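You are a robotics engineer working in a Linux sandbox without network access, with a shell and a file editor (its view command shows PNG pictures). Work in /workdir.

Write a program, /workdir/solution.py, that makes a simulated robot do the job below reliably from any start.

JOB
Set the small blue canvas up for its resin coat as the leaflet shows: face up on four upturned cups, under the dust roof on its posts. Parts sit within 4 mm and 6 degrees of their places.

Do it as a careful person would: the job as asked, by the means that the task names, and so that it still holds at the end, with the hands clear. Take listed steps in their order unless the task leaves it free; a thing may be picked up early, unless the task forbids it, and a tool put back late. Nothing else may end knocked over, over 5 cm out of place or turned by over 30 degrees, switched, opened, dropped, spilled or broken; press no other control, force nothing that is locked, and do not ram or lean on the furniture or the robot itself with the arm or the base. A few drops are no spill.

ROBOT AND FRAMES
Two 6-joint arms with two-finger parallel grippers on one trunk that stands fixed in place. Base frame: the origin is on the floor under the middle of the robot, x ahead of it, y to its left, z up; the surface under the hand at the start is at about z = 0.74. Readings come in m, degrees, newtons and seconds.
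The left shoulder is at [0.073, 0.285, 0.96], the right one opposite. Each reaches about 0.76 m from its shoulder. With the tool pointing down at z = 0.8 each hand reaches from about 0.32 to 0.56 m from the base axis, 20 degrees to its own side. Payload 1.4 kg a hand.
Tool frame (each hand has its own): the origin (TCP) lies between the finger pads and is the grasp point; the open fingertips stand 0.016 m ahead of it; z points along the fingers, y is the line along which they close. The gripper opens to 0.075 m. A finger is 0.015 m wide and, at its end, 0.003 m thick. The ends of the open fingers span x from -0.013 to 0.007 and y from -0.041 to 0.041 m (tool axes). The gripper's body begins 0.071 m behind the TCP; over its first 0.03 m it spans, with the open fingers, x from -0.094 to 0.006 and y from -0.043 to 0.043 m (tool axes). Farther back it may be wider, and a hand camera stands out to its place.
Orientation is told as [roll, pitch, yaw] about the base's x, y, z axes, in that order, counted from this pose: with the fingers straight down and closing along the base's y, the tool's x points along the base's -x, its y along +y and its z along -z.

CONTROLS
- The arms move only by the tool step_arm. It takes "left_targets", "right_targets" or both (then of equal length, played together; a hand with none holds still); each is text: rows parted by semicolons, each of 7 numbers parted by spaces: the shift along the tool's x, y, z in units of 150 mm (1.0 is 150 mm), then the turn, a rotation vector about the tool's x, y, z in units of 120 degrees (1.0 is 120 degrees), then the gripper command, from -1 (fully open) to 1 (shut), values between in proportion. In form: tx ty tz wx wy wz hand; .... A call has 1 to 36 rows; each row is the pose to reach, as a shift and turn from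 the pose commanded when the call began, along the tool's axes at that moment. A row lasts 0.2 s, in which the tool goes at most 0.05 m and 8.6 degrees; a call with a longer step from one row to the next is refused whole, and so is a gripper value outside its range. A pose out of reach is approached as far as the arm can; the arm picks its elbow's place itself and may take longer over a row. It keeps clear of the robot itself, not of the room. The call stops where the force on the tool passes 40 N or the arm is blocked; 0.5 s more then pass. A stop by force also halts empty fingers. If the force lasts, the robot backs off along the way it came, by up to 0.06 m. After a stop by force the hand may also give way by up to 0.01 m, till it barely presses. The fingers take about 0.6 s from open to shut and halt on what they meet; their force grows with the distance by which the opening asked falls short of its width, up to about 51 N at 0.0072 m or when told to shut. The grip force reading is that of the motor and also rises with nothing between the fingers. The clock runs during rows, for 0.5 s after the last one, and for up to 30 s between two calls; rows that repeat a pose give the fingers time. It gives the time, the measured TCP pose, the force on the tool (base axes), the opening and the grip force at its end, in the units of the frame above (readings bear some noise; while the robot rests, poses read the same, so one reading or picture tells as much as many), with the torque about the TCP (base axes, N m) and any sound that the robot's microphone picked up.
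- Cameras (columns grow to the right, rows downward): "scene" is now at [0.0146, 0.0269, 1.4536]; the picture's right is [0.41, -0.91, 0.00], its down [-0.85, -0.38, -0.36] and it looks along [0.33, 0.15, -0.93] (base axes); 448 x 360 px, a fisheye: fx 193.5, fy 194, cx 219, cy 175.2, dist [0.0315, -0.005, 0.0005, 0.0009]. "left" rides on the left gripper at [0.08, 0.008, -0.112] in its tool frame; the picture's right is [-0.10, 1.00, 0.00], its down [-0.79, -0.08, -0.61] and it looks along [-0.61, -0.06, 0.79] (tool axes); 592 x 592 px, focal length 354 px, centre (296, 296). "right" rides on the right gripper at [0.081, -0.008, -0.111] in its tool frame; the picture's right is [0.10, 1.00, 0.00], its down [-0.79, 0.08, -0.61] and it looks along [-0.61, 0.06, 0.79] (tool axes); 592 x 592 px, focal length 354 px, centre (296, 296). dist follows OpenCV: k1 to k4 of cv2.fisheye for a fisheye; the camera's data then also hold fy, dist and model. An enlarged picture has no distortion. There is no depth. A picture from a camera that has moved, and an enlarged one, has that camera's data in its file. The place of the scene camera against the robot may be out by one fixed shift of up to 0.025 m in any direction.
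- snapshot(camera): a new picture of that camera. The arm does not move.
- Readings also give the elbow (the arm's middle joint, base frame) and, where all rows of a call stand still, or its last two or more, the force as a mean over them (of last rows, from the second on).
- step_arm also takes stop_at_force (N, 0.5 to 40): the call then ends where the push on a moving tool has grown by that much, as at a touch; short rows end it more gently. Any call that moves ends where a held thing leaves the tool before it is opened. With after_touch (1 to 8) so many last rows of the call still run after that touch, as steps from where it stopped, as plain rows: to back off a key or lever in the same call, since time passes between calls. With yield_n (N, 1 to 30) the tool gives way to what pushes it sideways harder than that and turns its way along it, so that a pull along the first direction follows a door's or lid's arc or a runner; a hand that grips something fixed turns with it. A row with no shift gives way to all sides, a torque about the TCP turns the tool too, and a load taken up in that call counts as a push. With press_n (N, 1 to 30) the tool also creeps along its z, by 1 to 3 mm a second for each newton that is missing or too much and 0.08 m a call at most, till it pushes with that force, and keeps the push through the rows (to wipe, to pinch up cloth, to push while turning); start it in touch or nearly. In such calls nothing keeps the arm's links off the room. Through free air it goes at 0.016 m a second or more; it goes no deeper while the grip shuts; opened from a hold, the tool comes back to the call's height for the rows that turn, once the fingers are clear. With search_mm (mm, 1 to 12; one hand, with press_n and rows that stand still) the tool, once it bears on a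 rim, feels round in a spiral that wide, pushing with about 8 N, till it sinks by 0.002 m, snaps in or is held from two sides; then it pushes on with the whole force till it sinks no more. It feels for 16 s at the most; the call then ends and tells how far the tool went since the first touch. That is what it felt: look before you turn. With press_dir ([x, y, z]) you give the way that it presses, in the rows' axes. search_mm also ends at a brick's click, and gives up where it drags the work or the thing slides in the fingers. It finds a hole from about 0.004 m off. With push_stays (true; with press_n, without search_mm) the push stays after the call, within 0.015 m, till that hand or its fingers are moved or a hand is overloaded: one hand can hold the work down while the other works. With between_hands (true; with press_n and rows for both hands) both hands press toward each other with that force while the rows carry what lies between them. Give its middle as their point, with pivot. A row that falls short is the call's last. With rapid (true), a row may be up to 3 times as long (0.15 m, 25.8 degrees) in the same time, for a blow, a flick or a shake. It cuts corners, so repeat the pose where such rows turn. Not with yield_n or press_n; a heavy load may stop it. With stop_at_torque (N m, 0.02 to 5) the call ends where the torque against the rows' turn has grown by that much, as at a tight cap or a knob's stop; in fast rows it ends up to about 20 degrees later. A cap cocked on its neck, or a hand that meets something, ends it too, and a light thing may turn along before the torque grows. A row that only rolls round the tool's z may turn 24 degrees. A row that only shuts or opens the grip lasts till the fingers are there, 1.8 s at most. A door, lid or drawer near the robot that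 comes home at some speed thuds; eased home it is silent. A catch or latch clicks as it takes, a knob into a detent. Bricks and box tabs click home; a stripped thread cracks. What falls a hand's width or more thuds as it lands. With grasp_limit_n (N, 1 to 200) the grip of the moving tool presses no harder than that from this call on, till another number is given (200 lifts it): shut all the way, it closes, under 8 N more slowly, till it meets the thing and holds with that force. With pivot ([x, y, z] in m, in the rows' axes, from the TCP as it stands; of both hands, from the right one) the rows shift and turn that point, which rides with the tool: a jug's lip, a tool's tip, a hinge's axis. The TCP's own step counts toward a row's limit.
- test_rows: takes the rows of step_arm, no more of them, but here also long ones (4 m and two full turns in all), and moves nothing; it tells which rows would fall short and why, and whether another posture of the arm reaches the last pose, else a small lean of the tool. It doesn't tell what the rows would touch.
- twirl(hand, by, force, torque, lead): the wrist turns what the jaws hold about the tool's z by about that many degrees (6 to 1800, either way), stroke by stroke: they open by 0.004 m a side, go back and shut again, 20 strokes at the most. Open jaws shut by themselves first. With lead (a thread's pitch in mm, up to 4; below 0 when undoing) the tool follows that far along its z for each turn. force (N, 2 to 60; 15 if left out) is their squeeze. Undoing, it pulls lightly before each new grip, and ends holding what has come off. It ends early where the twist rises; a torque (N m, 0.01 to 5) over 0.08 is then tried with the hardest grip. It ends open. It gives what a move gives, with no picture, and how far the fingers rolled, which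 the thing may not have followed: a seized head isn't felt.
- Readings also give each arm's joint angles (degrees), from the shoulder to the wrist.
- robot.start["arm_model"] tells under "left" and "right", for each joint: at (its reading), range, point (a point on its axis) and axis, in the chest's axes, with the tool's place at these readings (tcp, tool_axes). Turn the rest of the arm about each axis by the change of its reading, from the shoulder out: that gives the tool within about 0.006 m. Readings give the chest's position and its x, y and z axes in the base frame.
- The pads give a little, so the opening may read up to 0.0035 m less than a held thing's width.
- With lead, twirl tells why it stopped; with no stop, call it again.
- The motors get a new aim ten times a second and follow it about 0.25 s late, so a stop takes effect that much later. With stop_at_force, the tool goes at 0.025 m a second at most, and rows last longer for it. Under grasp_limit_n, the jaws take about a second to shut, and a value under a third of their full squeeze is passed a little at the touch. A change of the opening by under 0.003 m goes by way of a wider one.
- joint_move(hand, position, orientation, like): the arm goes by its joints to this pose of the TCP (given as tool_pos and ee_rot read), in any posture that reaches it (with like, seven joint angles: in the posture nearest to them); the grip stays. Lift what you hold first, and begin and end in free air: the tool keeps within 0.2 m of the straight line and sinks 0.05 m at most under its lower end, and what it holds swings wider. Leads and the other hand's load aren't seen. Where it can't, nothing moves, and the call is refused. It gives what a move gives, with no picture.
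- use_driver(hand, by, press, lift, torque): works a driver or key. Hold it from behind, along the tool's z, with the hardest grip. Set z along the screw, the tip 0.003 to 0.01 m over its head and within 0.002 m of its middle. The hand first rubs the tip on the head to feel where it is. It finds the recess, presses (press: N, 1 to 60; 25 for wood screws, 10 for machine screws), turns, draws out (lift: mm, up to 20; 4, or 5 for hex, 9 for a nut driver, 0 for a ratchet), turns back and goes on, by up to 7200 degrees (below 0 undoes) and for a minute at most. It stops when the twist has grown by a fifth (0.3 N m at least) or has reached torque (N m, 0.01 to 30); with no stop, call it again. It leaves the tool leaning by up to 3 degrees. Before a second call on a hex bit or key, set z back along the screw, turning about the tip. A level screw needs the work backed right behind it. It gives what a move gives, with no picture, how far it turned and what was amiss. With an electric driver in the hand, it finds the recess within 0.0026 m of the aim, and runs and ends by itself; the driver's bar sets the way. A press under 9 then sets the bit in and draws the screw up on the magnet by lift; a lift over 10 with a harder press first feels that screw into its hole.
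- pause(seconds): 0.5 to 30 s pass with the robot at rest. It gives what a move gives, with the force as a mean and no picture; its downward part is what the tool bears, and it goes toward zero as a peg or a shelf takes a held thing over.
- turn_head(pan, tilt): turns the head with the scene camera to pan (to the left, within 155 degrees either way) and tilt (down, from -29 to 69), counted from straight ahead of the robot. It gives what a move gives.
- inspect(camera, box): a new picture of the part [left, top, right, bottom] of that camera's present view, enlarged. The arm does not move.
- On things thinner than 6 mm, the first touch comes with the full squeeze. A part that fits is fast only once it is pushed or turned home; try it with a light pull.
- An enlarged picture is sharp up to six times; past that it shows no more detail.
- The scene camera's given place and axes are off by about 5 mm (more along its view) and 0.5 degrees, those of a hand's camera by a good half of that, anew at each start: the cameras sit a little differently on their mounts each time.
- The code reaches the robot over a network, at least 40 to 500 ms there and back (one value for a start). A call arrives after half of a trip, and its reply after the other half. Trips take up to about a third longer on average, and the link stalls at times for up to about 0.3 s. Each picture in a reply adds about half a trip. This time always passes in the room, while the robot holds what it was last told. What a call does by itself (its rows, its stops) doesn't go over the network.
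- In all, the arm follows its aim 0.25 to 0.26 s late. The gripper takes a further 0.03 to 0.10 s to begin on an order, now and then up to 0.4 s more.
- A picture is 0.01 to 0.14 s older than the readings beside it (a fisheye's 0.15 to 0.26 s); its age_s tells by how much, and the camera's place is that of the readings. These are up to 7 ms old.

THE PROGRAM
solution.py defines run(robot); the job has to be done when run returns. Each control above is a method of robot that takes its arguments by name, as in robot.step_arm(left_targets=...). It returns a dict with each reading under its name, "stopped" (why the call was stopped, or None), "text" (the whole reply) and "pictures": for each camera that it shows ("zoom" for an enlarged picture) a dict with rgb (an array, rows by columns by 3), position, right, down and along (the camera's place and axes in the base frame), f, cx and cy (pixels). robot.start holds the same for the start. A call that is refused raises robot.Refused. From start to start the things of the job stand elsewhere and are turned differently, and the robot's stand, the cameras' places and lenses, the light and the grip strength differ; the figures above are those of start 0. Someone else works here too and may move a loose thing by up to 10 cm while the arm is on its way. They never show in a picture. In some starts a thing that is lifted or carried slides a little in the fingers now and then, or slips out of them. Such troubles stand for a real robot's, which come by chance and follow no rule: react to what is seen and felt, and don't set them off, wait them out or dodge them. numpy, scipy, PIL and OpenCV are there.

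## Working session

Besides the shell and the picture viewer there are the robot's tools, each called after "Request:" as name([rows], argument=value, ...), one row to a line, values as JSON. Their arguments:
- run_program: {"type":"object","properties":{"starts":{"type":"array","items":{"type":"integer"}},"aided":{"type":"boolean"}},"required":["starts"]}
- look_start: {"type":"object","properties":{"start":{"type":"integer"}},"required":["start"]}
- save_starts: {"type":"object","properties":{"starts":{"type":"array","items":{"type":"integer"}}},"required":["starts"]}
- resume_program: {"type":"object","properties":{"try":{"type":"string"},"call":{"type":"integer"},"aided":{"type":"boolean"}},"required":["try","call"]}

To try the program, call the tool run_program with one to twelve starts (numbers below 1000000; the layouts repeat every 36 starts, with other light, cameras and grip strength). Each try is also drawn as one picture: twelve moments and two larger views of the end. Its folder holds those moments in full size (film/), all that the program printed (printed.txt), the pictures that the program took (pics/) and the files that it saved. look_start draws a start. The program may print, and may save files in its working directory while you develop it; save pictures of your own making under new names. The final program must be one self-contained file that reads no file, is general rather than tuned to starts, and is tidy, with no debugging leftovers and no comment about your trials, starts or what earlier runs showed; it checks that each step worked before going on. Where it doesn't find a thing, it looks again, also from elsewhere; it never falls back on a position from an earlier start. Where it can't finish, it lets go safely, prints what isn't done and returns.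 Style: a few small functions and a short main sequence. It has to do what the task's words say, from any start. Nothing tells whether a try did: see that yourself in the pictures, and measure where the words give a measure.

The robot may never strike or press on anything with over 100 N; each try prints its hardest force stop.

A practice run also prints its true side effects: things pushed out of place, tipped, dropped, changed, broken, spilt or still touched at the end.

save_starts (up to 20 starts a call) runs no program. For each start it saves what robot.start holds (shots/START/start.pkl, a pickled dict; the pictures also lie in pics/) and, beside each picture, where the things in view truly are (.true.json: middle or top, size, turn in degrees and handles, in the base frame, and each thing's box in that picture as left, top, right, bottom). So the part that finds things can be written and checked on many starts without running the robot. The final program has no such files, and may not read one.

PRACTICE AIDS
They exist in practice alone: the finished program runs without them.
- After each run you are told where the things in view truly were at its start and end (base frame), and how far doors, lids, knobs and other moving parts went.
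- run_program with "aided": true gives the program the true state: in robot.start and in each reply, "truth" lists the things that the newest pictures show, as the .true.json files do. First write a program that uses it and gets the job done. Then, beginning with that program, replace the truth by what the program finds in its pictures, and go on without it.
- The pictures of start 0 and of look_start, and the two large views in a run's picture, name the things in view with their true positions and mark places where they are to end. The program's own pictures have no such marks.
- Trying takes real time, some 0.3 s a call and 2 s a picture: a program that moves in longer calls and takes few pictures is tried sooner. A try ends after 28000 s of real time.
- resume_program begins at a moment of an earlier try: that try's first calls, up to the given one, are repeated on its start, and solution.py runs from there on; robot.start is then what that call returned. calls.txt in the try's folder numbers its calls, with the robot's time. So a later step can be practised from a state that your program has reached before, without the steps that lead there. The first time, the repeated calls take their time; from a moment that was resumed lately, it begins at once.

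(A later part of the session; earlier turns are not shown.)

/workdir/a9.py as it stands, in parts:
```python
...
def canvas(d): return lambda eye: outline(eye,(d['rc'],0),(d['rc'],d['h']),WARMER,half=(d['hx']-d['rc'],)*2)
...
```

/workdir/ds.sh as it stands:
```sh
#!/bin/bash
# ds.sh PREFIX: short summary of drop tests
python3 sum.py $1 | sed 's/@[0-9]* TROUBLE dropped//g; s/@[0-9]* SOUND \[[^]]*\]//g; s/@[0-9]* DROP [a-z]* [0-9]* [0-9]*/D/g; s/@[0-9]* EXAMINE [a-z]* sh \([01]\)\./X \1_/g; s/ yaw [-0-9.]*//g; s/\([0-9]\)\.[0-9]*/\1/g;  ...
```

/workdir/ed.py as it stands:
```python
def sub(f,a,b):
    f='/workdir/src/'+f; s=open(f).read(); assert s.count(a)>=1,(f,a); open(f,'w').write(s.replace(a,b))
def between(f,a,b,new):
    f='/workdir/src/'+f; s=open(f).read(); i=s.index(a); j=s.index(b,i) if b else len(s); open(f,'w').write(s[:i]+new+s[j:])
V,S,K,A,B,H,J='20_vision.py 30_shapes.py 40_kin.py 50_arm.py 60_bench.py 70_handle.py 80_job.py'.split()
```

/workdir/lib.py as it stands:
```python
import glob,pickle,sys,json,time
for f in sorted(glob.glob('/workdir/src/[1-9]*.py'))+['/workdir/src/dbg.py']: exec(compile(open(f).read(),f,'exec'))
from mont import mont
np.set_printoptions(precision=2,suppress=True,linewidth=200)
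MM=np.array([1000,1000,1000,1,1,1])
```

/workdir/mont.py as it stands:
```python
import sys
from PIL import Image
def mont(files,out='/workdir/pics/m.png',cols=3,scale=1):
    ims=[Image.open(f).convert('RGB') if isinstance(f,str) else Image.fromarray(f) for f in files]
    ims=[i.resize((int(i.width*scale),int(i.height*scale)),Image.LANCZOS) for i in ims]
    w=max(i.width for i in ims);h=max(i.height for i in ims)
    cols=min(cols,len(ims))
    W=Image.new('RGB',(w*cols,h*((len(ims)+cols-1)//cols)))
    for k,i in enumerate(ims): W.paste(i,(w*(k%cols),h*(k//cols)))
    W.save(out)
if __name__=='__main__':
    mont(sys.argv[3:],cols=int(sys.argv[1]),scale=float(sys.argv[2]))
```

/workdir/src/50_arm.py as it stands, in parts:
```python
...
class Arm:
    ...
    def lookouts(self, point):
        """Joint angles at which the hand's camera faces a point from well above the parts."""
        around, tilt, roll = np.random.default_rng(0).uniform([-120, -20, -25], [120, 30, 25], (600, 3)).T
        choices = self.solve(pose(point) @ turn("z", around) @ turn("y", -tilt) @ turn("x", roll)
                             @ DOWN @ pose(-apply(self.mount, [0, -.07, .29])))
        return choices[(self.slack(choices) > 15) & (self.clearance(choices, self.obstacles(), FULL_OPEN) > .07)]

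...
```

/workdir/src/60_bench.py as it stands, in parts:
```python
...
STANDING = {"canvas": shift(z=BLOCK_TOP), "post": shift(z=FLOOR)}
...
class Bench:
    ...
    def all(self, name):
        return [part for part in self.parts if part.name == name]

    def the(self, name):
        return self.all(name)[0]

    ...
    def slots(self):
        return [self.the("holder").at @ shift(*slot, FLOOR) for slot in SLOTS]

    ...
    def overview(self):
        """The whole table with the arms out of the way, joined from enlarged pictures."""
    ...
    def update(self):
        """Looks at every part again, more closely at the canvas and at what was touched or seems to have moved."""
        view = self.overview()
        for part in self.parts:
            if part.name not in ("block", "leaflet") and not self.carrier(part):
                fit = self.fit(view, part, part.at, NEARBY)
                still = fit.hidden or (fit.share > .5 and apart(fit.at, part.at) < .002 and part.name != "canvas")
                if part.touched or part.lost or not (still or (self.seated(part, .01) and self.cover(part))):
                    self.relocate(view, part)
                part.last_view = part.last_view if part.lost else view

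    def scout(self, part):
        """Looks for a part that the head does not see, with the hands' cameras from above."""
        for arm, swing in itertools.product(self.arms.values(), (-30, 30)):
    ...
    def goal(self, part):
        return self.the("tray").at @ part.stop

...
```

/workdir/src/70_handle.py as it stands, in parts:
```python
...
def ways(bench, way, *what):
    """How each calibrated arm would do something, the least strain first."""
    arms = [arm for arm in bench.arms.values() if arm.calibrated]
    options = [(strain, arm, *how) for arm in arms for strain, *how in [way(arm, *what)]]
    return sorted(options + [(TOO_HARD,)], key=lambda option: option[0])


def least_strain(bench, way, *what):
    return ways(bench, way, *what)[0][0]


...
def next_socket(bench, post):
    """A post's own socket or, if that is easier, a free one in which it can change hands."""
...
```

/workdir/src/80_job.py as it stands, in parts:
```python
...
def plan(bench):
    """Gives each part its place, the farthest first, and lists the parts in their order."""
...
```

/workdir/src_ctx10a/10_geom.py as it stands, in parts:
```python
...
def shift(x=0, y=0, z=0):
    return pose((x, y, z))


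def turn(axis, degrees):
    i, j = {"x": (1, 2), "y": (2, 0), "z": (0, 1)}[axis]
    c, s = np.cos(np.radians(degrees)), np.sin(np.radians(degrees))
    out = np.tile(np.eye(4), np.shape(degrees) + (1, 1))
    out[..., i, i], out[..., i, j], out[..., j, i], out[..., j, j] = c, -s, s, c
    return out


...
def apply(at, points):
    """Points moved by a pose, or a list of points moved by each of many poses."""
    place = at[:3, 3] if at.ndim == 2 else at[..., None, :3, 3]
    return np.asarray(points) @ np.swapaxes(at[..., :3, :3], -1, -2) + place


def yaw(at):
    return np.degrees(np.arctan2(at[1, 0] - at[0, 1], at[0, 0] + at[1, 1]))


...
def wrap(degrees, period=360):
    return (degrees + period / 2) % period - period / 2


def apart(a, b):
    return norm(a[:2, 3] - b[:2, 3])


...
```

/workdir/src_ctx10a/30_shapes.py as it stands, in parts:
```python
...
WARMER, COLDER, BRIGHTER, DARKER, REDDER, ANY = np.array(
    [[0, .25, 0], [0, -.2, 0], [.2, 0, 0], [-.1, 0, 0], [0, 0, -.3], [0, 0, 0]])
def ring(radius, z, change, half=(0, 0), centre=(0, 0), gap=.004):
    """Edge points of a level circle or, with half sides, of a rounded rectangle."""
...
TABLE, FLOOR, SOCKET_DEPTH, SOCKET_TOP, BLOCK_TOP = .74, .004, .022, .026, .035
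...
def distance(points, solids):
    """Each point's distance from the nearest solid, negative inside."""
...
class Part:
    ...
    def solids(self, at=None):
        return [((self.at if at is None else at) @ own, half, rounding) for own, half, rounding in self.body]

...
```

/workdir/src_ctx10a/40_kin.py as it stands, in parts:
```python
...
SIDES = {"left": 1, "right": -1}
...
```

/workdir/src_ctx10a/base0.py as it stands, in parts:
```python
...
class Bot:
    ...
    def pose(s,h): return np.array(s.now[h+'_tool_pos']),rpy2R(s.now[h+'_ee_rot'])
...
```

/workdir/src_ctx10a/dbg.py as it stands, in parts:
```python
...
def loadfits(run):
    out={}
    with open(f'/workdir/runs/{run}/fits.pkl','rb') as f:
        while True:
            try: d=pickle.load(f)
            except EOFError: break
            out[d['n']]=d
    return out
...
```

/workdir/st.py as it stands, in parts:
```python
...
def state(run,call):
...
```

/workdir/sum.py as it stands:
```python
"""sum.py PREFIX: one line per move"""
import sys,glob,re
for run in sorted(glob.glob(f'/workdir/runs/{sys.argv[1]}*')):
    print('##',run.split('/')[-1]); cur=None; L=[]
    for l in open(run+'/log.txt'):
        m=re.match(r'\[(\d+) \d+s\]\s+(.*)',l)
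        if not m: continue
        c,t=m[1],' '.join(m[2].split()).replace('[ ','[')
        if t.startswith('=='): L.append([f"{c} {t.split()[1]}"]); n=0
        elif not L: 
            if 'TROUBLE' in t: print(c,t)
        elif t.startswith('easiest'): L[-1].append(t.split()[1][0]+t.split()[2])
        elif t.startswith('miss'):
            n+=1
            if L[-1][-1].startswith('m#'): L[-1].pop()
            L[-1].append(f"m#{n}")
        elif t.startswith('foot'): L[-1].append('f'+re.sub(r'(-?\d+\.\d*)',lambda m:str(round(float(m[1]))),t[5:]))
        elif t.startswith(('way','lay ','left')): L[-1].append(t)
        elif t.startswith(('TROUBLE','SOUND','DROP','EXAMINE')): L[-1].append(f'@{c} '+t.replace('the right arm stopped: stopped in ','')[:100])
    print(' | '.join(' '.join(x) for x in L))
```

Request:
run_program(starts=[181,184,187,190,193,196], aided=true)

```text
start 181: the program ran to its end; ended at 1164 s after 543 calls; force stops 0; side effects: none; picture: runs/054_start181/film.png
truly, at the start (base frame, m): drip tray middle [0.519, -0.25, 0.753], turned 91.0 degrees; riser cup middle [0.356, -0.571, 0.762], turned 128.0 degrees; riser cup middle [0.339, -0.41, 0.762], turned 28.0 degrees; riser cup middle [0.352, -0.171, 0.762], turned -71.0 degrees; small blue canvas middle [0.578, -0.453, 0.784], turned -96.0 degrees; roof post middle [0.445, -0.592, 0.804], turned -87.0 degrees; roof post middle [0.489, -0.589, 0.804], turned -87.0 degrees; roof post middle [0.533, -0.587, 0.804], turned -87.0 degrees; dust roof middle [0.46, 0.044, 0.766], turned -173.0 degrees; post holder middle [0.511, -0.588, 0.753], turned -87.0 degrees; yellow t-shirt middle [0.493, -0.831, 0.766], its own corners (two of the hem, then the upper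 outer ends) [[0.511, -0.839, 0.741], [0.477, -0.78, 0.741], [0.455, -0.744, 0.745], [0.559, -0.904, 0.741]], the middle of its top edge [0.493, -0.716, 0.741], 24% lying open
truly, at the end (base frame, m): drip tray middle [0.518, -0.249, 0.753], turned 91.0 degrees; riser cup middle [0.568, -0.197, 0.766], turned -176.0 degrees; riser cup middle [0.47, -0.3, 0.766], turned 52.0 degrees; riser cup middle [0.468, -0.2, 0.766], turned -83.0 degrees; small blue canvas middle [0.518, -0.249, 0.798], turned -89.0 degrees; roof post middle [0.602, -0.143, 0.804], turned -146.0 degrees; roof post middle [0.605, -0.353, 0.804], turned -58.0 degrees; roof post middle [0.531, -0.347, 0.75], turned -94.0 degrees; roof post middle [0.572, -0.579, 0.804], turned -89.0 degrees; dust roof middle [0.46, 0.044, 0.766], turned -173.0 degrees; brown carton back bottom flap middle [0.372, 0.615, 0.751], turned to 0.0 degrees (shut 90.0, open 0.0); brown carton front bottom flap middle [0.372, 0.765, 0.742], turned to 0.0 degrees (shut 90.0, open 0.0); brown carton back wall middle [0.461, 0.615, 0.751], turned to 178.0 degrees (shut 90.0, open 0.0); brown carton left bottom flap middle [0.376, 0.8, 0.748], turned to 0.0 degrees (shut 90.0, open 0.0)
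truly, parts that move: brown carton back bottom flap turns from 90 (shut) to 0 (open) degrees: 0 at the start, 0 to 0 on the way, 0 at the end; brown carton front bottom flap turns from 90 (shut) to 0 (open) degrees: 0 at the start, 0 to 0 on the way, 0 at the end; brown carton back wall turns from 90 (shut) to 0 (open) degrees: 178 at the start, 178 to 178 on the way, 178 at the end; brown carton left bottom flap turns from 90 (shut) to 0 (open) degrees: 0 at the start, 0 to 0 on the way, 0 at the end; brown carton right bottom flap turns from 90 (shut) to 0 (open) degrees: -0 at the start, -0 to -0 on the way, -0 at the end; brown carton right wall turns from 90 (shut) to 0 (open) degrees: 2 at the start, 2 to 2 on the way, 2 at the end
Trouble: dropped
Trouble: dropped
Trouble: the post is not where it seemed to be
Trouble: the post is not where it was
Trouble: the fingers missed the post
Trouble: the post is not where it was
Trouble: the post is not where it was
Trouble: the post is not where it was
Trouble: the post is not where it was
Trouble: the post is not where it was
Trouble: the post is not where it was
LEFT ['post', 'post']

start 184: the program ran to its end; ended at 824 s after 457 calls; force stops 0; side effects: none; picture: runs/054_start184/film.png
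truly, at the start (base frame, m): drip tray middle [0.406, 0.05, 0.753], turned -93.0 degrees; riser cup middle [0.237, -0.159, 0.762], turned 74.0 degrees; riser cup middle [0.276, -0.261, 0.762], turned -90.0 degrees; riser cup middle [0.268, -0.337, 0.762], turned 74.0 degrees; riser cup middle [0.654, -0.334, 0.762], turned -93.0 degrees; small blue canvas middle [0.427, -0.193, 0.784], turned -94.0 degrees; roof post middle [0.343, -0.317, 0.804], turned -89.0 degrees; roof post middle [0.387, -0.316, 0.804], turned -89.0 degrees; roof post middle [0.431, -0.315, 0.804], turned -89.0 degrees; roof post middle [0.475, -0.314, 0.804], turned -89.0 degrees; dust roof middle [0.375, 0.324, 0.766], turned -13.0 degrees; post holder middle [0.409, -0.316, 0.753], turned -89.0 degrees; coating leaflet middle [0.64, 0.082, 0.873], turned -87.0 degrees; yellow t-shirt middle [0.393, -0.581, 0.766], its own corners (two of the hem, then the upper outer ends) [[0.411, -0.589, 0.741], [0.377, -0.531, 0.741], [0.355, -0.494, 0.745], [0.459, -0.654, 0.741]], the middle of its top edge [0.392, -0.466, 0.741], 24% lying open
truly, at the end (base frame, m): drip tray middle [0.407, 0.047, 0.753], turned -93.0 degrees; riser cup middle [0.359, 0.1, 0.766], turned 124.0 degrees; riser cup middle [0.353, -0.001, 0.766], turned -176.0 degrees; riser cup middle [0.46, 0.093, 0.766], turned -61.0 degrees; small blue canvas middle [0.405, 0.047, 0.798], turned -93.0 degrees; roof post middle [0.497, 0.148, 0.804], turned 124.0 degrees; roof post middle [0.328, 0.157, 0.804], turned -21.0 degrees; roof post middle [0.486, -0.062, 0.804], turned -144.0 degrees; roof post middle [0.316, -0.053, 0.804], turned -39.0 degrees; dust roof middle [0.375, 0.324, 0.766], turned -13.0 degrees; yellow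 t-shirt middle [0.393, -0.581, 0.766], its own corners (two of the hem, then the upper outer ends) [[0.411, -0.589, 0.741], [0.377, -0.531, 0.741], [0.355, -0.494, 0.745], [0.459, -0.654, 0.741]], the middle of its top edge [0.392, -0.466, 0.741], 24% lying open; red tape gun middle [0.395, 0.589, 0.769], turned 10.0 degrees; brown carton back bottom flap middle [0.273, 0.865, 0.751], turned to 0.0 degrees (shut 90.0, open 0.0); post holder middle [0.41, -0.316, 0.753], turned -89.0 degrees
truly, parts that move: brown carton back bottom flap turns from 90 (shut) to 0 (open) degrees: 0 at the start, 0 to 0 on the way, 0 at the end; brown carton right bottom flap turns from 90 (shut) to 0 (open) degrees: -0 at the start, -0 to -0 on the way, -0 at the end; brown carton right wall turns from 90 (shut) to 0 (open) degrees: 2 at the start, 2 to 2 on the way, 2 at the end
Trouble: dropped
Trouble: the post is not where it was
Trouble: dropped
LEFT []

start 187: the program ran to its end; ended at 1443 s after 670 calls; force stops 1, the hardest at 40 N; side effects: none; picture: runs/054_start187/film.png
truly, at the start (base frame, m): drip tray middle [0.43, 0.093, 0.753], turned -91.0 degrees; riser cup middle [0.281, -0.153, 0.762], turned -103.0 degrees; riser cup middle [0.315, -0.379, 0.762], turned -173.0 degrees; riser cup middle [0.273, -0.262, 0.762], turned -160.0 degrees; riser cup middle [0.348, -0.247, 0.762], turned -179.0 degrees; small blue canvas middle [0.486, -0.157, 0.784], turned -76.0 degrees; roof post middle [0.448, -0.337, 0.804], turned -76.0 degrees; roof post middle [0.491, -0.326, 0.804], turned -76.0 degrees; roof post middle [0.534, -0.315, 0.804], turned -76.0 degrees; roof post middle [0.576, -0.304, 0.804], turned -76.0 degrees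; dust roof middle [0.425, 0.351, 0.766], turned -175.0 degrees; yellow t-shirt middle [0.443, -0.581, 0.766], its own corners (two of the hem, then the upper outer ends) [[0.461, -0.589, 0.741], [0.427, -0.531, 0.741], [0.405, -0.494, 0.745], [0.509, -0.654, 0.741]], the middle of its top edge [0.442, -0.466, 0.741], 24% lying open; canvas block middle [0.486, -0.157, 0.757], turned -76.0 degrees; post holder middle [0.512, -0.321, 0.753], turned -76.0 degrees
truly, at the end (base frame, m): drip tray middle [0.428, 0.092, 0.753], turned -92.0 degrees; riser cup middle [0.477, 0.04, 0.766], turned -75.0 degrees; riser cup middle [0.38, 0.144, 0.766], turned -74.0 degrees; riser cup middle [0.377, 0.044, 0.766], turned -169.0 degrees; riser cup middle [0.481, 0.141, 0.766], turned -180.0 degrees; small blue canvas middle [0.428, 0.094, 0.798], turned -2.0 degrees; roof post middle [0.517, 0.195, 0.804], turned 153.0 degrees; roof post middle [0.347, 0.2, 0.804], turned -124.0 degrees; roof post middle [0.509, -0.016, 0.804], turned -137.0 degrees; roof post middle [0.34, -0.01, 0.804], turned -32.0 degrees; dust roof middle [0.429, 0.356, 0.766], turned -175.0 degrees; yellow t-shirt middle [0.443, -0.581, 0.766], its own corners (two of the hem, then the upper outer ends) [[0.461, -0.589, 0.741], [0.427, -0.531, 0.741], [0.405, -0.494, 0.745], [0.509, -0.654, 0.741]], the middle of its top edge [0.442, -0.466, 0.741], 24% lying open; red tape gun middle [0.445, 0.589, 0.769], turned 10.0 degrees
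truly, parts that move: brown carton back bottom flap turns from 90 (shut) to 0 (open) degrees: 0 at the start, 0 to 0 on the way, 0 at the end; brown carton right bottom flap turns from 90 (shut) to 0 (open) degrees: -0 at the start, -0 to -0 on the way, -0 at the end
Trouble: dropped
Trouble: dropped
Trouble: the fingers missed the post
Trouble: the left arm stopped: stopped in row 1 (left hand): the force on the tool passed its limit at 40 N (the readings are from after the stop); the commanded pose is now the measured one
Trouble: dropped
Trouble: the fingers missed the post
Trouble: a post does not enter its socket
LEFT []

start 190: the program ran to its end; ended at 969 s after 500 calls; force stops 0; side effects: none; picture: runs/054_start190/film.png
truly, at the start (base frame, m): drip tray middle [0.484, -0.026, 0.753], turned -84.0 degrees; riser cup middle [0.318, -0.146, 0.762], turned 162.0 degrees; riser cup middle [0.366, -0.322, 0.762], turned -110.0 degrees; riser cup middle [0.318, -0.406, 0.762], turned 78.0 degrees; riser cup middle [0.452, -0.263, 0.762], turned -66.0 degrees; small blue canvas middle [0.583, -0.266, 0.784], turned -92.0 degrees; roof post middle [0.548, -0.383, 0.804], turned -90.0 degrees; roof post middle [0.592, -0.383, 0.804], turned -90.0 degrees; dust roof middle [0.483, 0.263, 0.766], turned 166.0 degrees; yellow t-shirt middle [0.493, -0.631, 0.766], its own corners (two of the hem, then the upper outer ends) [[0.511, -0.639, 0.741], [0.477, -0.581, 0.741], [0.455, -0.544, 0.745], [0.559, -0.704, 0.741]], the middle of its top edge [0.492, -0.516, 0.741], 24% lying open; post holder middle [0.526, -0.383, 0.753], turned -90.0 degrees
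truly, at the end (base frame, m): drip tray middle [0.486, -0.03, 0.753], turned -83.0 degrees; riser cup middle [0.43, 0.014, 0.766], turned -61.0 degrees; riser cup middle [0.441, -0.085, 0.766], turned 130.0 degrees; riser cup middle [0.529, 0.024, 0.766], turned -27.0 degrees; small blue canvas middle [0.486, -0.03, 0.798], turned -83.0 degrees; roof post middle [0.558, 0.084, 0.804], turned -13.0 degrees; roof post middle [0.521, -0.211, 0.746], turned 98.0 degrees; roof post middle [0.545, -0.383, 0.804], turned -90.0 degrees; roof post middle [0.589, -0.383, 0.804], turned -90.0 degrees; dust roof middle [0.483, 0.263, 0.766], turned 166.0 degrees; yellow t-shirt middle [0.493, -0.631, 0.766], its own corners (two of the hem, then the upper outer ends) [[0.511, -0.639, 0.741], [0.477, -0.581, 0.741], [0.455, -0.544, 0.745], [0.559, -0.704, 0.741]], the middle of its top edge [0.492, -0.516, 0.741], 24% lying open; brown carton back bottom flap middle [0.372, 0.815, 0.751], turned to 0.0 degrees (shut 90.0, open 0.0)
truly, parts that move: brown carton right bottom flap turns from 90 (shut) to 0 (open) degrees: -0 at the start, -0 to -0 on the way, -0 at the end; brown carton back bottom flap turns from 90 (shut) to 0 (open) degrees: 0 at the start, 0 to 0 on the way, 0 at the end
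Trouble: dropped
Trouble: dropped
Trouble: the fingers missed the post
Trouble: the post has slid in the fingers
Trouble: the right arm cannot reach there
Trouble: the right arm cannot reach there
Trouble: the right arm cannot reach there
Trouble: the right arm cannot reach there
Trouble: the right arm cannot reach there
Trouble: the right arm cannot reach there
Trouble: the right arm cannot reach there
LEFT ['post', 'post', 'post']

start 193: the program ran to its end; ended at 1054 s after 548 calls; force stops 1, the hardest at 40 N; side effects: none; picture: runs/054_start193/film.png
truly, at the start (base frame, m): drip tray middle [0.398, 0.061, 0.753], turned -90.0 degrees; riser cup middle [0.281, -0.121, 0.762], turned -21.0 degrees; riser cup middle [0.294, -0.336, 0.762], turned 9.0 degrees; riser cup middle [0.388, -0.158, 0.762], turned 51.0 degrees; small blue canvas middle [0.517, -0.204, 0.784], turned -90.0 degrees; roof post middle [0.416, -0.337, 0.804], turned -93.0 degrees; roof post middle [0.46, -0.339, 0.804], turned -93.0 degrees; roof post middle [0.504, -0.342, 0.804], turned -93.0 degrees; roof post middle [0.548, -0.344, 0.804], turned -93.0 degrees; dust roof middle [0.436, 0.33, 0.766], turned -90.0 degrees; yellow t-shirt middle [0.443, -0.581, 0.766], its own corners (two of the hem, then the upper outer ends) [[0.461, -0.589, 0.741], [0.427, -0.531, 0.741], [0.405, -0.494, 0.745], [0.509, -0.654, 0.741]], the middle of its top edge [0.442, -0.466, 0.741], 24% lying open; post holder middle [0.482, -0.341, 0.753], turned -93.0 degrees; coating leaflet middle [0.698, 0.101, 0.873], turned -90.0 degrees; canvas block middle [0.517, -0.204, 0.757], turned -90.0 degrees
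truly, at the end (base frame, m): drip tray middle [0.398, 0.061, 0.753], turned -90.0 degrees; riser cup middle [0.347, 0.111, 0.766], turned 46.0 degrees; riser cup middle [0.347, 0.011, 0.766], turned 74.0 degrees; riser cup middle [0.448, 0.11, 0.766], turned 68.0 degrees; small blue canvas middle [0.397, 0.061, 0.798], turned 180.0 degrees; roof post middle [0.483, 0.166, 0.804], turned -6.0 degrees; roof post middle [0.312, 0.166, 0.804], turned -114.0 degrees; roof post middle [0.483, -0.045, 0.804], turned -157.0 degrees; roof post middle [0.313, -0.044, 0.804], turned -42.0 degrees; dust roof middle [0.436, 0.33, 0.766], turned -90.0 degrees; yellow t-shirt middle [0.443, -0.581, 0.766], its own corners (two of the hem, then the upper outer ends) [[0.461, -0.589, 0.741], [0.427, -0.531, 0.741], [0.405, -0.494, 0.745], [0.509, -0.654, 0.741]], the middle of its top edge [0.442, -0.466, 0.741], 24% lying open; red tape gun middle [0.445, 0.589, 0.769], turned 10.0 degrees
truly, parts that move: brown carton right bottom flap turns from 90 (shut) to 0 (open) degrees: -0 at the start, -0 to -0 on the way, -0 at the end; brown carton back bottom flap turns from 90 (shut) to 0 (open) degrees: 0 at the start, 0 to 0 on the way, 0 at the end
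Trouble: dropped
Trouble: the post is not where it was
Trouble: dropped
Trouble: the right arm stopped: stopped in row 7 (right hand): the force on the tool passed its limit at 40 N (the readings are from after the stop); the commanded pose is now the measured one
LEFT []

start 196: the program ran to its end; ended at 897 s after 544 calls; force stops 0; side effects: none; picture: runs/054_start196/film.png
truly, at the start (base frame, m): drip tray middle [0.492, -0.29, 0.753], turned -92.0 degrees; riser cup middle [0.329, -0.199, 0.762], turned 176.0 degrees; riser cup middle [0.363, -0.479, 0.762], turned 98.0 degrees; riser cup middle [0.36, -0.638, 0.762], turned -93.0 degrees; riser cup middle [0.332, -0.323, 0.762], turned 100.0 degrees; small blue canvas middle [0.526, -0.54, 0.784], turned -101.0 degrees; roof post middle [0.433, -0.681, 0.804], turned -86.0 degrees; roof post middle [0.476, -0.678, 0.804], turned -86.0 degrees; roof post middle [0.52, -0.675, 0.804], turned -86.0 degrees; roof post middle [0.564, -0.671, 0.804], turned -86.0 degrees; dust roof middle [0.464, -0.014, 0.766], turned 168.0 degrees; post holder middle [0.498, -0.676, 0.753], turned -86.0 degrees; canvas block middle [0.526, -0.54, 0.757], turned -101.0 degrees; red tape gun middle [0.495, 0.239, 0.769], turned 10.0 degrees
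truly, at the end (base frame, m): drip tray middle [0.493, -0.289, 0.753], turned -92.0 degrees; riser cup middle [0.444, -0.237, 0.766], turned 169.0 degrees; riser cup middle [0.442, -0.338, 0.766], turned 104.0 degrees; small blue canvas middle [0.492, -0.289, 0.798], turned -92.0 degrees; roof post middle [0.575, -0.397, 0.804], turned -61.0 degrees; roof post middle [0.562, -0.668, 0.804], turned -86.0 degrees; dust roof middle [0.464, -0.014, 0.766], turned 168.0 degrees; brown carton back bottom flap middle [0.372, 0.515, 0.751], turned to 0.0 degrees (shut 90.0, open 0.0); brown carton front bottom flap middle [0.372, 0.665, 0.742], turned to 0.0 degrees (shut 90.0, open 0.0); brown carton left bottom flap middle [0.376, 0.7, 0.748], turned to 0.0 degrees (shut 90.0, open 0.0); brown carton back wall middle [0.461, 0.515, 0.751], turned to 178.0 degrees (shut 90.0, open 0.0)
truly, parts that move: brown carton back bottom flap turns from 90 (shut) to 0 (open) degrees: 0 at the start, 0 to 0 on the way, 0 at the end; brown carton front bottom flap turns from 90 (shut) to 0 (open) degrees: 0 at the start, 0 to 0 on the way, 0 at the end; brown carton left bottom flap turns from 90 (shut) to 0 (open) degrees: 0 at the start, 0 to 0 on the way, 0 at the end; brown carton right bottom flap turns from 90 (shut) to 0 (open) degrees: -0 at the start, -0 to -0 on the way, -0 at the end; brown carton back wall turns from 90 (shut) to 0 (open) degrees: 178 at the start, 178 to 178 on the way, 178 at the end; brown carton right wall turns from 90 (shut) to 0 (open) degrees: 2 at the start, 2 to 2 on the way, 2 at the end
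Trouble: dropped
Trouble: dropped
Trouble: the post is not where it seemed to be
Trouble: the post is not where it was
Trouble: the post is not where it seemed to be
Trouble: the post is not where it seemed to be
Trouble: the post is not where it seemed to be
Trouble: the post is not where it seemed to be
Trouble: the post is not where it seemed to be
Trouble: the post is not where it was
Trouble: the post is not where it seemed to be
LEFT ['post', 'post']
```

```bash
cd /workdir; ./ds.sh 054 | sed 's/^[0-9]* cup.*canvas[^|]*|//' | cut -c1-900
```

```text
## 054_start181
 196 post r3 D | 231 post X 0_65 [739 -493 740] lean 69 T 108 E [-2 -1 -3] r16 m#1 f[0 0 -8] f[0 0 -21] | 266 post r3 m#3 f[0 0 -4] f[1 0 -21] | 307 post r3 m#2 f[0 0 -4] f[1 0 -21] | 348 post r3 D | 381 post X 0_54 [441 -649 740] lean 89 T 0 E [-81 -47 -63 ] @385 T: the post is not where it seemed to be | 395 post X 0_61 [438 -644 745] lean 88 T 0 E [-84 -42 -57] r31 @401 T: the post is not where it was | 413 post X 0_56 [559 -644 747] lean 91 T 0 E [-82 -43 -58] r32 @423 T: the fingers missed the post | 435 post X 0_58 [560 -645 746] lean 91 T 0 E [-82 -44 -58] r34 @441 T: the post is not where it was | 453 post X 0_58 [563 -650 740] lean 90 T 0 E [-79 -48 -64] r50 @459 T: the post is not where it was | 471 post X 0_61 [563 -651 739] lean 90 T 0 E [-78 -49 -65] r54 @477 T: the post is not where it was | 489 post X 0_69 [565 -650 
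## 054_start184
 215 post r1 D | 250 post X 0_93 [334 -83 745] lean 89 T 90 E [-0 0 0] l28 @258 T: the post is not where it was | 272 post X 0_89 [322 -202 746] lean 90 T 90 E [-0 0 0] l28 m#1 f[0 0 -5] f[0 0 -22 ] | 309 post r2 m#2 f[0 1 -4] f[0 0 -22] | 350 post r2 D | 383 post X 0_81 [399 -160 776] lean 88 T 90 E [-0 6 -2] r11 m#1 f[0 0 -5] f[0 0 -21] | 418 post r1 m#2 f[0 0 -6] f[0 0 -22]
## 054_start187
 227 post r1 D | 262 post X 0_95 [374 -84 742] lean 54 T 54 E [0 -0 -1] l5 m#1 f[0 0 -5] f[1 0 -22] | 297 post r3 D | 331 post X 0_91 [368 224 745] lean 89 T 90 E [-0 -1 0] @341 T: the fingers missed the post @343 T: the left arm stopped: stopped in row 1 (left hand): the force on the tool passed its limit a | 355 post X 0_79 [248 223 746] lean 90 T 90 E [-1 -1 0] | 387 post X 0_82 [284 174 747] lean 90 T 90 E [-1 -0 0] l20 m#7 f[0 0 -8 ] f[0 0 -22] | 446 post r2 D | 479 post X 0_76 [610 -152 743] lean 88 T 90 E [3 1 -0] r49 @489 T: the fingers missed the post | 509 post X 0_91 [559 -153 747] lean 90 T 90 E [2 0 0] r31 m#3 f[0 0 -5] f[0 0 -23] | 552 post r2 m#1 f[8 1 0 ] @570 T: a post does not enter its socket | 581 post m#6 f[1 0 -6] f[0 0 -22] | 627 post r2 m#3 f[0 0 -6] f[0 0 -22]
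## 054_start190
 426 post X 0_83 [456 -209 746] lean 89 T 90 E [0 0 0] r30 @442 T: the post has slid in the fingers | 444 post @444 T: the right arm cannot reach there | 456 post @456 T: the right arm cannot reach there | 458 post @458 T: the right arm cannot reach there | 469 post @469 T: the right arm cannot reach there | 471 post @471 T: the right arm cannot reach there | 482 post @482 T: the right arm cannot reach there | 484 post @484 T: the right arm cannot r
## 054_start193
 232 post r1 m#1 f[0 0 -6] f[0 0 -22] | 270 post l1 m#1 f[0 0 -6 ] f[1 0 -21 ] | 303 post r2 D | 337 post X 0_65 [310 125 807] lean 80 T 90 E [2 2 3] r14 @343 T: the post is not where it was | 363 post X 0_66 [311 129 812] lean 89 T 90 E [-1 -0 0] r27 m#2 f[0 0 -4] f[0 1 -21] | 405 post r2 D | 438 post X 0_83 [441 -114 746] lean 89 T 90 E [0 0 1] r27 @447 T: row 7 (right hand): the force on the tool passed its limit at 40 N (the readings are from af | 462 post X 0_88 [533 -38 747] lean 90 T 90 E [0 0 1 ] r26 m#5 f[0 0 -8] f[0 0 -20] | 513 post r2 m#1 f[0 0 -5] f[0 0 -22]
## 054_start196
 173 post r2 D | 208 post X 0_81 [477 -466 747] lean 90 T 90 E [0 -1 0] r23 m#2 f[-2 0 -6] f[-2 -1 -20] | 249 post r2 m#1 f[0 0 -6] f[1 0 -22] | 282 post r2 m#1 f[0 1 -5] f[0 0 -21] | 321 post r3 D | 356 post X 0_52 [577 -757 727] lean 52 T 0 E [-25 -33 -39] @360 T: the post is not where it seemed to be | 372 post X 0_56 [583 -754 730] lean 53 T 0 E [-22 -31 -38] r3 @378 T: the post is not where it was | 392 post X 0_53 [583 -755 729] lean 53 T 0 E [-22 -33 -39] @396 T: the post is not where it seemed to be | 414 post X 0_54 [583 -755 729] lean 53 T 0 E [-22 -32 -38] @418 T: the post is not where it seemed to be | 436 post X 0_54 [600 -752 732] lean 60 T 0 E [-15 -35 -41] @440 T: the post is not where it seemed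 to be | 458 post X 0_54 [583 -755 729 ] lean 53 T 0 E [-22 -33 -39] @462 T: the post is not where it seemed to be | 480 post X 0_54 [584 -755 729] lean 53 T 0 E [-2
```

```bash
cd /workdir && cat runs/0{3[1-9],4[0-4],49,50}*/printed.txt | grep -i "trouble" | sed 's/row [0-9]*/row/' | cut -c1-110 | sort | uniq -c | sort -rn | head -24; ls -d runs/0{3[1-9],4[0-4],49,50}* | wc -l; grep -l "canvas is not where\|roof is not where\|tray is not where\|holder is not where\|tray has been" runs/0{3[1-9],4[0-4],49,50}*/printed.txt
```

```text
     72 Trouble: a post does not enter its socket
     31 Trouble: the post is not where it was
     21 Trouble: the left arm stopped: out of reach
     18 Trouble: the right arm cannot reach there
     16 Trouble: no arm gets at the cup
     14 Trouble: the right arm stopped: out of reach
     13 Trouble: the tray is not where it was
     13 Trouble: the cup is not where it was
     13 Trouble: no arm gets at the canvas
      9 Trouble: no arm gets at the post
      8 Trouble: no arm gets at the roof
      7 Trouble: the right arm stopped: stopped in row (right hand): the held thing left the tool; the commanded pose 
      7 Trouble: the left arm cannot reach there
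      6 Trouble: the cup is not to be seen in the fingers
      6 Trouble: the canvas is not where it was
      4 Trouble: the post has slid in the fingers
      4 Trouble: the cup is not to be found
      3 Trouble: the roof is not to be seen in the fingers
      3 Trouble: the fingers missed the canvas
      3 Trouble: the canvas is not to be found
      2 Trouble: the right hand has met something
      2 Trouble: the fingers missed the post
      2 Trouble: the cup has slid in the fingers
      1 Trouble: the tray has been moved
91
runs/031_start42/printed.txt
runs/031_start48/printed.txt
runs/035_start57/printed.txt
runs/036_start9/printed.txt
runs/037_start45/printed.txt
runs/040_start77/printed.txt
runs/043_start122/printed.txt
```

```bash
cd /workdir && for r in 036_start9 037_start45 040_start77 043_start122; do echo $r; grep -A14 -m1 "TROUBLE the \(canvas\|tray\|roof\)" runs/$r/log.txt | grep "TROUBLE\|update\|relocate" | head -3 | sed 's/  */ /g' | cut -c1-170; done; python3 - <<'E'
import sys; sys.path.insert(0,'/workdir')
from lib import *
import os
# which things moved by >15mm without the robot having begun on them
for run in sorted(glob.glob('runs/03[1-9]*')+glob.glob('runs/04[0-3]*')+glob.glob('runs/04[78]*')+glob.glob('runs/05[04]*')):
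    try: F=loadfits(os.path.basename(run))
    except: continue
    first={}; out={}
    for n,d in F.items():
        for x in d['truth']:
            if x['name'] in ('drip tray','post holder','canvas block','coating leaflet','dust roof','small blue canvas'):
                c=np.array(x['centre']); f=first.setdefault(x['name'],c)
                if norm(c-f)>.02 and c[2]<f[2]+.003 and x['name'] not in out: out[x['name']]=(n,((c-f)*1000).round(0))
    if out: print(run[5:],out)
E
```

```text
036_start9
[43 105s] TROUBLE the tray is not where it was
[48 116s] TROUBLE the tray is not where it was
[56 129s] fit24 relocate/refit tray sh 0.92 n 496 [429.7 60.3 740. ] yaw 92.2 lean 0.0 d [ 0. -0. 0.] T [416, 63, 753] -88.0 0 E [ 0. -0. 0.]
037_start45
[201 502s] TROUBLE the tray is not where it was
[206 514s] TROUBLE the tray is not where it was
[214 528s] fit122 relocate/refit tray sh 0.98 n 364 [409.1 65.1 740. ] yaw 92.2 lean 0.0 d [-0.2 -0.1 0. ] T [416, 64, 753] -88.0 0 E [-0.2 -0.1 0. ]
040_start77
[156 314s] TROUBLE the canvas is not where it was
[165 327s] fit91 relocate/refit tray sh 0.98 n 405 [505.6 -49.1 740. ] yaw 83.9 lean 0.0 d [0. 0. 0.] T [485, -47, 753] -96.0 0 E [0. 0. 0.]
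[166 327s] fit92 relocate/refit tray sh 0.98 n 404 [505.4 -49.2 740. ] yaw 83.9 lean 0.0 d [-0.1 -0. 0. ] T [485, -47, 753] -96.0 0 E [-0.1 -0. 0. ]
043_start122
[31 62s] TROUBLE the tray has been moved
[35 62s] fit17 attempt/update tray sh 0.11 n 57 [463.5 -53. 740. ] yaw 91.8 lean 0.0 d [ 3.2 -1.7 0. ] T [455, -33, 753] -89.0 0 E [ 3.2 -1.7 0. ]
[36 62s] fit18 relocate/refit tray sh 0.21 n 112 [459.1 -36.1 740. ] yaw 91.5 lean 0.0 d [-1.2 15.2 0. ] T [455, -33, 753] -89.0 0 E [-1.2 15.2 0. ]
031_start42 {'small blue canvas': (94, array([  1., 176.,   1.]))}
035_start57 {'drip tray': (108, array([-20., -10.,   0.]))}
037_start40 {'post holder': (40, array([-50.,  12.,   0.]))}
038_start42 {'post holder': (267, array([30., 27.,  2.]))}
043_start122 {'drip tray': (16, array([-27.,  15.,   0.]))}
047_start145 {'canvas block': (461, array([ -9., -20.,   0.]))}
048_start151 {'post holder': (344, array([-1., 20.,  0.]))}
```

```bash
cd /workdir; python3 - <<'E'
import sys; sys.path.insert(0,'/workdir')
from ed import *
sub(B,'''        view = self.overview()
        for part in self.parts:
            if part.name not in''','''        view, canvas, block = self.overview(), self.the("canvas"), self.the("block")
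        on_block = apart(canvas.at, block.at) < .01
        for part in self.parts:
            if part.name not in''')
sub(B,'''part.last_view if part.lost else view
''','''part.last_view if part.lost else view
        if on_block and apart(canvas.at, block.at) > .025:  # moved that far, it has taken its block along
            canvas.home, block.at = canvas.at, canvas.at @ inv(STANDING["canvas"])
''')
E
cat lay.py; cat st.py
```

```text
from lib import *
def truth(n):
    out=[]
    for f in glob.glob(f'/workdir/shots/{n}/pics/*.true.json'):
        d=json.load(open(f)); d=d if isinstance(d,list) else d.get('things',d.get('truth'))
        out+=d
    for run in sorted(glob.glob('/workdir/runs/*_start*')):
        if int(run.split('start')[1])%36==n and glob.glob(run+'/truth0.pkl'): out+=pickle.load(open(run+'/truth0.pkl','rb')); break
    u=[]
    for t in out:
        if not any(x['name']==t['name'] and norm(np.subtract(x['centre'],t['centre']))<.01 for x in u): u.append(t)
    return u
def layout(n):
    P=[]
    for t in truth(n):
        nm=t['name'].split()[-1]
        if t['name'] in('drip tray','riser cup','small blue canvas','dust roof','roof post','coating leaflet'):
            z=TABLE+{'canvas':BLOCK_TOP,'post':FLOOR}.get(nm,0)
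            P.append(Part(nm,shift(*t['centre'][:2],z)@turn('z',t['yaw'] if nm not in('cup','post') else 0)))
    g=lambda nm:[p for p in P if p.name==nm]
    if g('canvas'): P.append(Part('block',g('canvas')[0].at@shift(z=-BLOCK_TOP)))
    if len(g('post'))==4: P.append(Part('holder',shift(*np.mean([p.at[:2,3] for p in g('post')],0),TABLE)@turn('z',90)))
    return P
class FakeArm(Arm):
    def __init__(s,b,side):
        s.bench,s.side=b,side; s.error=np.zeros(9); s.local=pose(); s.held=None; s.rest=s.aim=np.array([75.*SIDES[side],-2,100,74,0,0])
        k=-SIDES[side]; s.mount=campose(dict(position=[.08,-.008*k,-.112],right=[.1*k,1,0],down=[-.79,.08*k,-.61],along=[-.61,.06*k,.79])); s.calibrated=True
    def joints(s): return s.aim
    def width(s): return .04
def fake(n):
    b=Bench.__new__(Bench); b.parts=layout(n); b.arms={s:FakeArm(b,s) for s in SIDES}; return b
if __name__=='__main__':
    for n in range(24):
        b=fake(n); f=lambda p:f"({p.at[0,3]*100:.0f},{p.at[1,3]*100:.0f}"+(f"|{yaw(p.at):.0f})" if p.period else ")")
        print(n,*[nm[:4]+''.join(f(p) for p in b.all(nm)) for nm in('tray','canvas','holder','roof','leaflet','cup')])
from lay import *
def state(run,call):
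    with open(f'/workdir/runs/{run}/states.pkl','rb') as f:
        while True:
            n,st=pickle.load(f)
            if n==call+1: break
    b=Bench.__new__(Bench); b.head=st['head']; b.parts=[]; b.arms={}
    for d in st['parts']: b.parts.append(Part(d['name'])); vars(b.parts[-1]).update(d)
    for s,d in st['arms'].items():
        a=b.arms[s]=FakeArm(b,s); vars(a).update(d); a.held=None if d['held'] is None else b.parts[d['held']]
    return b
def closest(arm,q,opening,n=4):
    c,r=arm_balls(arm.frames(q),opening); out=[]
    for p in arm.bench.parts+[None]:
        d=distance(c,p.solids() if p else ROOM)-r; i=d.argmin(); out.append((round(d[i]*1000),p.name if p else 'room',(apply(inv(arm.frames(q)[-1]),c[i])*1000).round().tolist()))
    return sorted(out)[:n]
log=lambda *a:None
```

```bash
cd /workdir && cat > jit.py <<'E'
from st import *
import os
def first_state(run):
    with open(f'/workdir/runs/{run}/states.pkl','rb') as f:
        while True:
            n,st=pickle.load(f)
            if any(p['place'] is not None for p in st['parts']): return state(run,n-1)
def bank():
    B={}
    for run in sorted(glob.glob('/workdir/runs/0[45]*'),reverse=True):
        run=os.path.basename(run); n=int(run.split('start')[1])%36
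        if run[:3] in('045','051','053','044','049') or not os.path.exists(f'/workdir/runs/{run}/states.pkl'): continue
        B.setdefault(n,[]).append(first_state(run))
    return B
def foot(p):
    at,half,r=p.solids()[-1 if p.name=='leaflet' else 0]
    e=ring(max(r,.001),0,ANY,half=half[:2]-max(r,.001))[:,:3]; return apply(at,e)*[1,1,0],[(shift(z=-at[2,3])@at,half+[0,0,1],r)]
def gap(a,b): return min(distance(foot(a)[0],foot(b)[1]).min(),distance(foot(b)[0],foot(a)[1]).min())
if __name__=='__main__':
    B=bank()
    for n in sorted(B):
        b=B[n][0]; P=[p for p in b.parts if p.name not in('post','block')]
        g=sorted((round(gap(x,y)*1000),x.name[:4]+'-'+y.name[:4]) for x,y in itertools.combinations(P,2))[:3]
        f=lambda p:f"({p.at[0,3]*100:.0f},{p.at[1,3]*100:.0f}|{wrap(yaw(p.at)+90,p.period):.0f})"
        print(n,len(B[n]),*[nm[0]+f(b.the(nm)) for nm in('tray','canvas','holder','roof')],*[f'{a}:{c}' for c,a in g])
E
python3 jit.py
```

```text
0 3 t(42,-0|1) c(48,-27|-0) h(49,-39|-0) r(41,28|-10) canv-hold:21 tray-roof:21 hold-cup:26
1 3 t(53,-27|1) c(59,-48|-6) h(52,-61|3) r(47,2|-84) tray-canv:-3 tray-leaf:30 canv-hold:31
2 3 t(45,2|87) c(54,-21|-3) h(52,-35|0) r(45,31|77) cup-cup:28 canv-hold:32 cup-cup:33
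3 3 t(51,-5|8) c(58,-27|2) h(56,-39|-0) r(48,26|-82) canv-hold:17 tray-cup:22 tray-canv:24
4 2 t(39,6|-3) c(41,-18|-4) h(39,-30|1) r(36,34|77) canv-hold:18 cup-cup:26 hold-cup:30
5 3 t(47,-6|-6) c(55,-32|-2) h(54,-45|3) r(43,21|-88) canv-hold:27 tray-roof:32 cup-cup:33
6 2 t(51,-0|-0) c(56,-23|-0) h(54,-36|-6) r(48,31|8) canv-hold:26 tray-canv:29 canv-cup:32
7 4 t(44,8|-1) c(50,-17|15) h(52,-33|14) r(43,34|-85) tray-roof:23 cup-cup:26 tray-canv:35
8 3 t(48,-13|-3) c(56,-36|4) h(59,-50|-4) r(46,18|-80) cup-cup:23 canv-hold:26 tray-canv:29
9 2 t(41,7|3) c(48,-20|2) h(50,-33|5) r(42,34|0) tray-roof:20 canv-hold:29 cup-cup:32
10 2 t(49,-2|6) c(59,-26|-2) h(53,-37|-0) r(48,27|77) canv-hold:19 canv-cup:29 tray-roof:33
11 3 t(49,-3|-12) c(58,-24|0) h(57,-36|5) r(47,27|-13) tray-canv:-6 canv-hold:22 canv-cup:26
12 3 t(40,-5|-3) c(45,-31|0) h(43,-45|4) r(39,22|-84) canv-cup:29 tray-cup:32 roof-leaf:35
13 2 t(38,8|-0) c(50,-19|-0) h(47,-32|-3) r(42,35|-0) tray-roof:25 canv-cup:29 tray-cup:36
14 1 t(43,-4|1) c(52,-28|5) h(56,-41|-3) r(45,23|-4) tray-roof:13 canv-cup:21 canv-hold:24
15 4 t(47,6|1) c(54,-21|2) h(50,-34|-0) r(46,34|1) tray-cup:24 canv-hold:29 tray-roof:32
16 4 t(50,-31|-2) c(54,-56|-11) h(51,-70|4) r(48,-3|78) canv-hold:21 tray-cup:28 hold-cup:30
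17 3 t(37,5|-5) c(48,-22|1) h(46,-34|-2) r(39,32|1) cup-cup:20 tray-roof:22 canv-cup:24
18 3 t(38,7|0) c(48,-20|1) h(49,-33|-2) r(39,34|-1) tray-roof:20 canv-hold:28 cup-cup:37
19 3 t(48,-11|-0) c(58,-37|0) h(54,-50|-5) r(50,16|10) tray-roof:14 tray-cup:23 canv-hold:25
20 3 t(45,-2|-9) c(51,-29|-10) h(47,-42|-0) r(41,26|79) canv-hold:18 hold-cup:24 tray-cup:28
21 3 t(36,2|3) c(51,-21|9) h(42,-35|-2) r(34,31|-3) canv-hold:29 tray-roof:31 tray-leaf:37
22 4 t(51,-11|3) c(52,-36|5) h(56,-50|-3) r(48,16|4) tray-roof:26 cup-cup:34 canv-hold:36
23 3 t(48,1|-5) c(55,-23|-0) h(56,-36|2) r(45,29|-3) tray-cup:22 canv-cup:24 tray-canv:29
```

```bash
cd /workdir && cat > jit2.py <<'E'
import os; os.environ['OMP_NUM_THREADS']=os.environ['OPENBLAS_NUM_THREADS']='1'
from jit import *
import lib; lib.log=lambda *a:None
B=bank(); ALL=[b for v in B.values() for b in v]
def sample_bench(seed):
    rng=np.random.default_rng(seed); b=copy.deepcopy(B[seed%24][0]); src=ALL[rng.integers(len(ALL))]
    for s in SIDES:
        if src.arms[s].calibrated: b.arms[s].error[:6]=src.arms[s].error[:6]
        b.arms[s].aim=b.arms[s].rest; b.arms[s].local=pose()
    P=[p for p in b.parts if p.name not in('post','block')]
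    G=shift(*rng.uniform(-1,1,2)*[.008,.02])
    for p in b.parts: p.at=G@p.at
    for p in P*2:
        for _ in range(10):
            old=p.at; p.at=shift(*rng.uniform(-1,1,2)*(.04 if p.name=='cup' else .011))@old@turn('z',rng.uniform(-5,5))
            if all(gap(p,o)>.016 for o in P if o is not p) and p.at[0,3]>min(b.the('tray').at[0,3]-.16,old[0,3]) and p.at[0,3]>.22: break
            p.at=old
    b.the('block').at=b.the('canvas').at@shift(z=-BLOCK_TOP)
    for p,s in zip(b.all('post'),b.slots()): p.at=s
    for p in b.parts: p.home=p.at
    for a in b.arms.values(): a.calibrated=len(a.lookouts(b.the('tray').at[:3,3]))>=4
    return b
def dry(b):
    out=[]
    for p in plan(b):
        for hop in range(2):
            p.stop=next_socket(b,p) if p.name=='post' else p.place
            w=ways(b,edge_pinch if p.name=='canvas' else top_pinch,p)[0]
            out.append((p.name[:2]+(w[1].side[0] if w[1:] else '!'),round(w[0])))
            p.at=b.goal(p)
            if p.stop is p.place: break
        if p.name=='canvas':
            S=[]
            for a in range(0,360,90):
                p.at=shift(*apply(turn('z',a),[-.008,0,0]))@b.goal(p); S.append(round(least_strain(b,edge_push,p)))
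            p.at=b.goal(p); out.append(('n'+str(S).replace(' ',''),0))
    return out
if __name__=='__main__':
    for seed in range(int(sys.argv[1]),int(sys.argv[2])):
        o=dry(sample_bench(seed)); print(seed,seed%24,max(s for _,s in o),*[f'{a}{s}' for a,s in o],flush=True)
E
(timeout 500 python3 jit2.py 0 120 > /tmp/j1.txt 2>&1 &  timeout 500 python3 jit2.py 120 240 > /tmp/j2.txt 2>&1; wait); cat /tmp/j1.txt /tmp/j2.txt | wc -l; cat /tmp/j1.txt /tmp/j2.txt | sort -k3 -n -r | head -24 | cut -c1-120
```

```text
157
56 8 60 cu!60 cur1 cur1 cur1 car10 n[0,1,4,1]0 por4 por2 por3 por4 rol4
35 11 60 cu!60 cur1 cur1 cur1 car8 n[0,1,7,1]0 por2 pol3 por3 por2 por3 rol3
32 8 60 cu!60 cur1 cur1 cur1 car9 n[0,1,3,1]0 por4 por3 por3 por5 rol4
179 11 60 cu!60 cur1 cur1 cur1 car8 n[0,1,8,2]0 por2 pol3 por3 por2 por3 rol3
134 14 60 cu!60 cur1 cur1 cur1 car11 n[6,1,4,1]0 por2 pol2 por3 por3 por4 rol2
126 6 60 cu!60 cur2 cur1 cur1 car8 n[0,1,60,1]0 por2 pol3 por3 por3 por3 rol3
59 11 50 cur50 cur1 cur1 cur1 car10 n[0,1,5,2]0 por2 pol4 por2 por2 por3 rol3
158 14 45 cur45 cur1 cur1 cur1 car11 n[0,1,5,1]0 por2 pol3 por2 por3 por4 rol2
11 11 45 cur45 cur1 cur1 cur1 car9 n[0,1,6,1]0 por2 pol3 por3 por2 por3 rol3
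174 6 44 cur44 cur2 cur1 cur1 car8 n[0,1,60,1]0 por2 pol3 por3 por3 por3 rol3
78 6 43 cur43 cur2 cur2 cur1 cal8 n[0,1,60,1]0 por2 pol4 por3 por3 por3 rol3
176 8 28 cur28 cur1 cur1 cur1 car10 n[0,1,3,1]0 por4 por2 por3 por4 rol4
155 11 26 cur26 cur1 cur1 cur1 car9 n[0,1,6,2]0 por2 pol4 por2 por3 por3 rol3
131 11 25 cur25 cur1 cur1 cur1 car10 n[0,1,6,2]0 por2 pol3 por3 por2 por3 rol3
124 4 22 cur3 cul1 cur2 cur2 cal22 n[22,1,3,1]0 por2 pol2 por3 por2 por2 rol1
52 4 20 cur3 cur1 cur2 cur1 cal20 n[47,1,3,1]0 por2 pol2 por2 por2 por2 rol1
76 4 19 cur3 cul1 cur1 cur1 cal19 n[6,1,4,1]0 por2 pol2 por3 por2 por2 rol2
196 4 19 cur2 cul1 cur1 cur1 car19 n[1,0,3,1]0 por2 pol2 por3 por2 por2 rol2
150 6 19 cur19 cur2 cur1 cur1 cal8 n[0,1,60,1]0 por2 pol3 por3 por3 por3 rol3
38 14 18 cur18 cur1 cur1 cur1 car9 n[1,1,5,1]0 por2 pol3 por2 por3 por4 rol2
28 4 18 cur4 cul1 cur1 cur1 cal18 n[10,1,3,1]0 por2 pol2 por3 por2 por2 rol2
172 4 18 cur2 cul1 cur1 cur1 cal18 n[11,0,4,1]0 por2 pol2 por3 por2 por2 rol2
156 12 18 cur1 cur1 cur1 cur1 cal18 n[10,1,2,1]0 por3 por2 por2 por2 rol2
14 14 18 cur18 cur1 cur1 cur1 cal10 n[0,1,5,1]0 por2 pol2 por2 por3 por4 rol2
```

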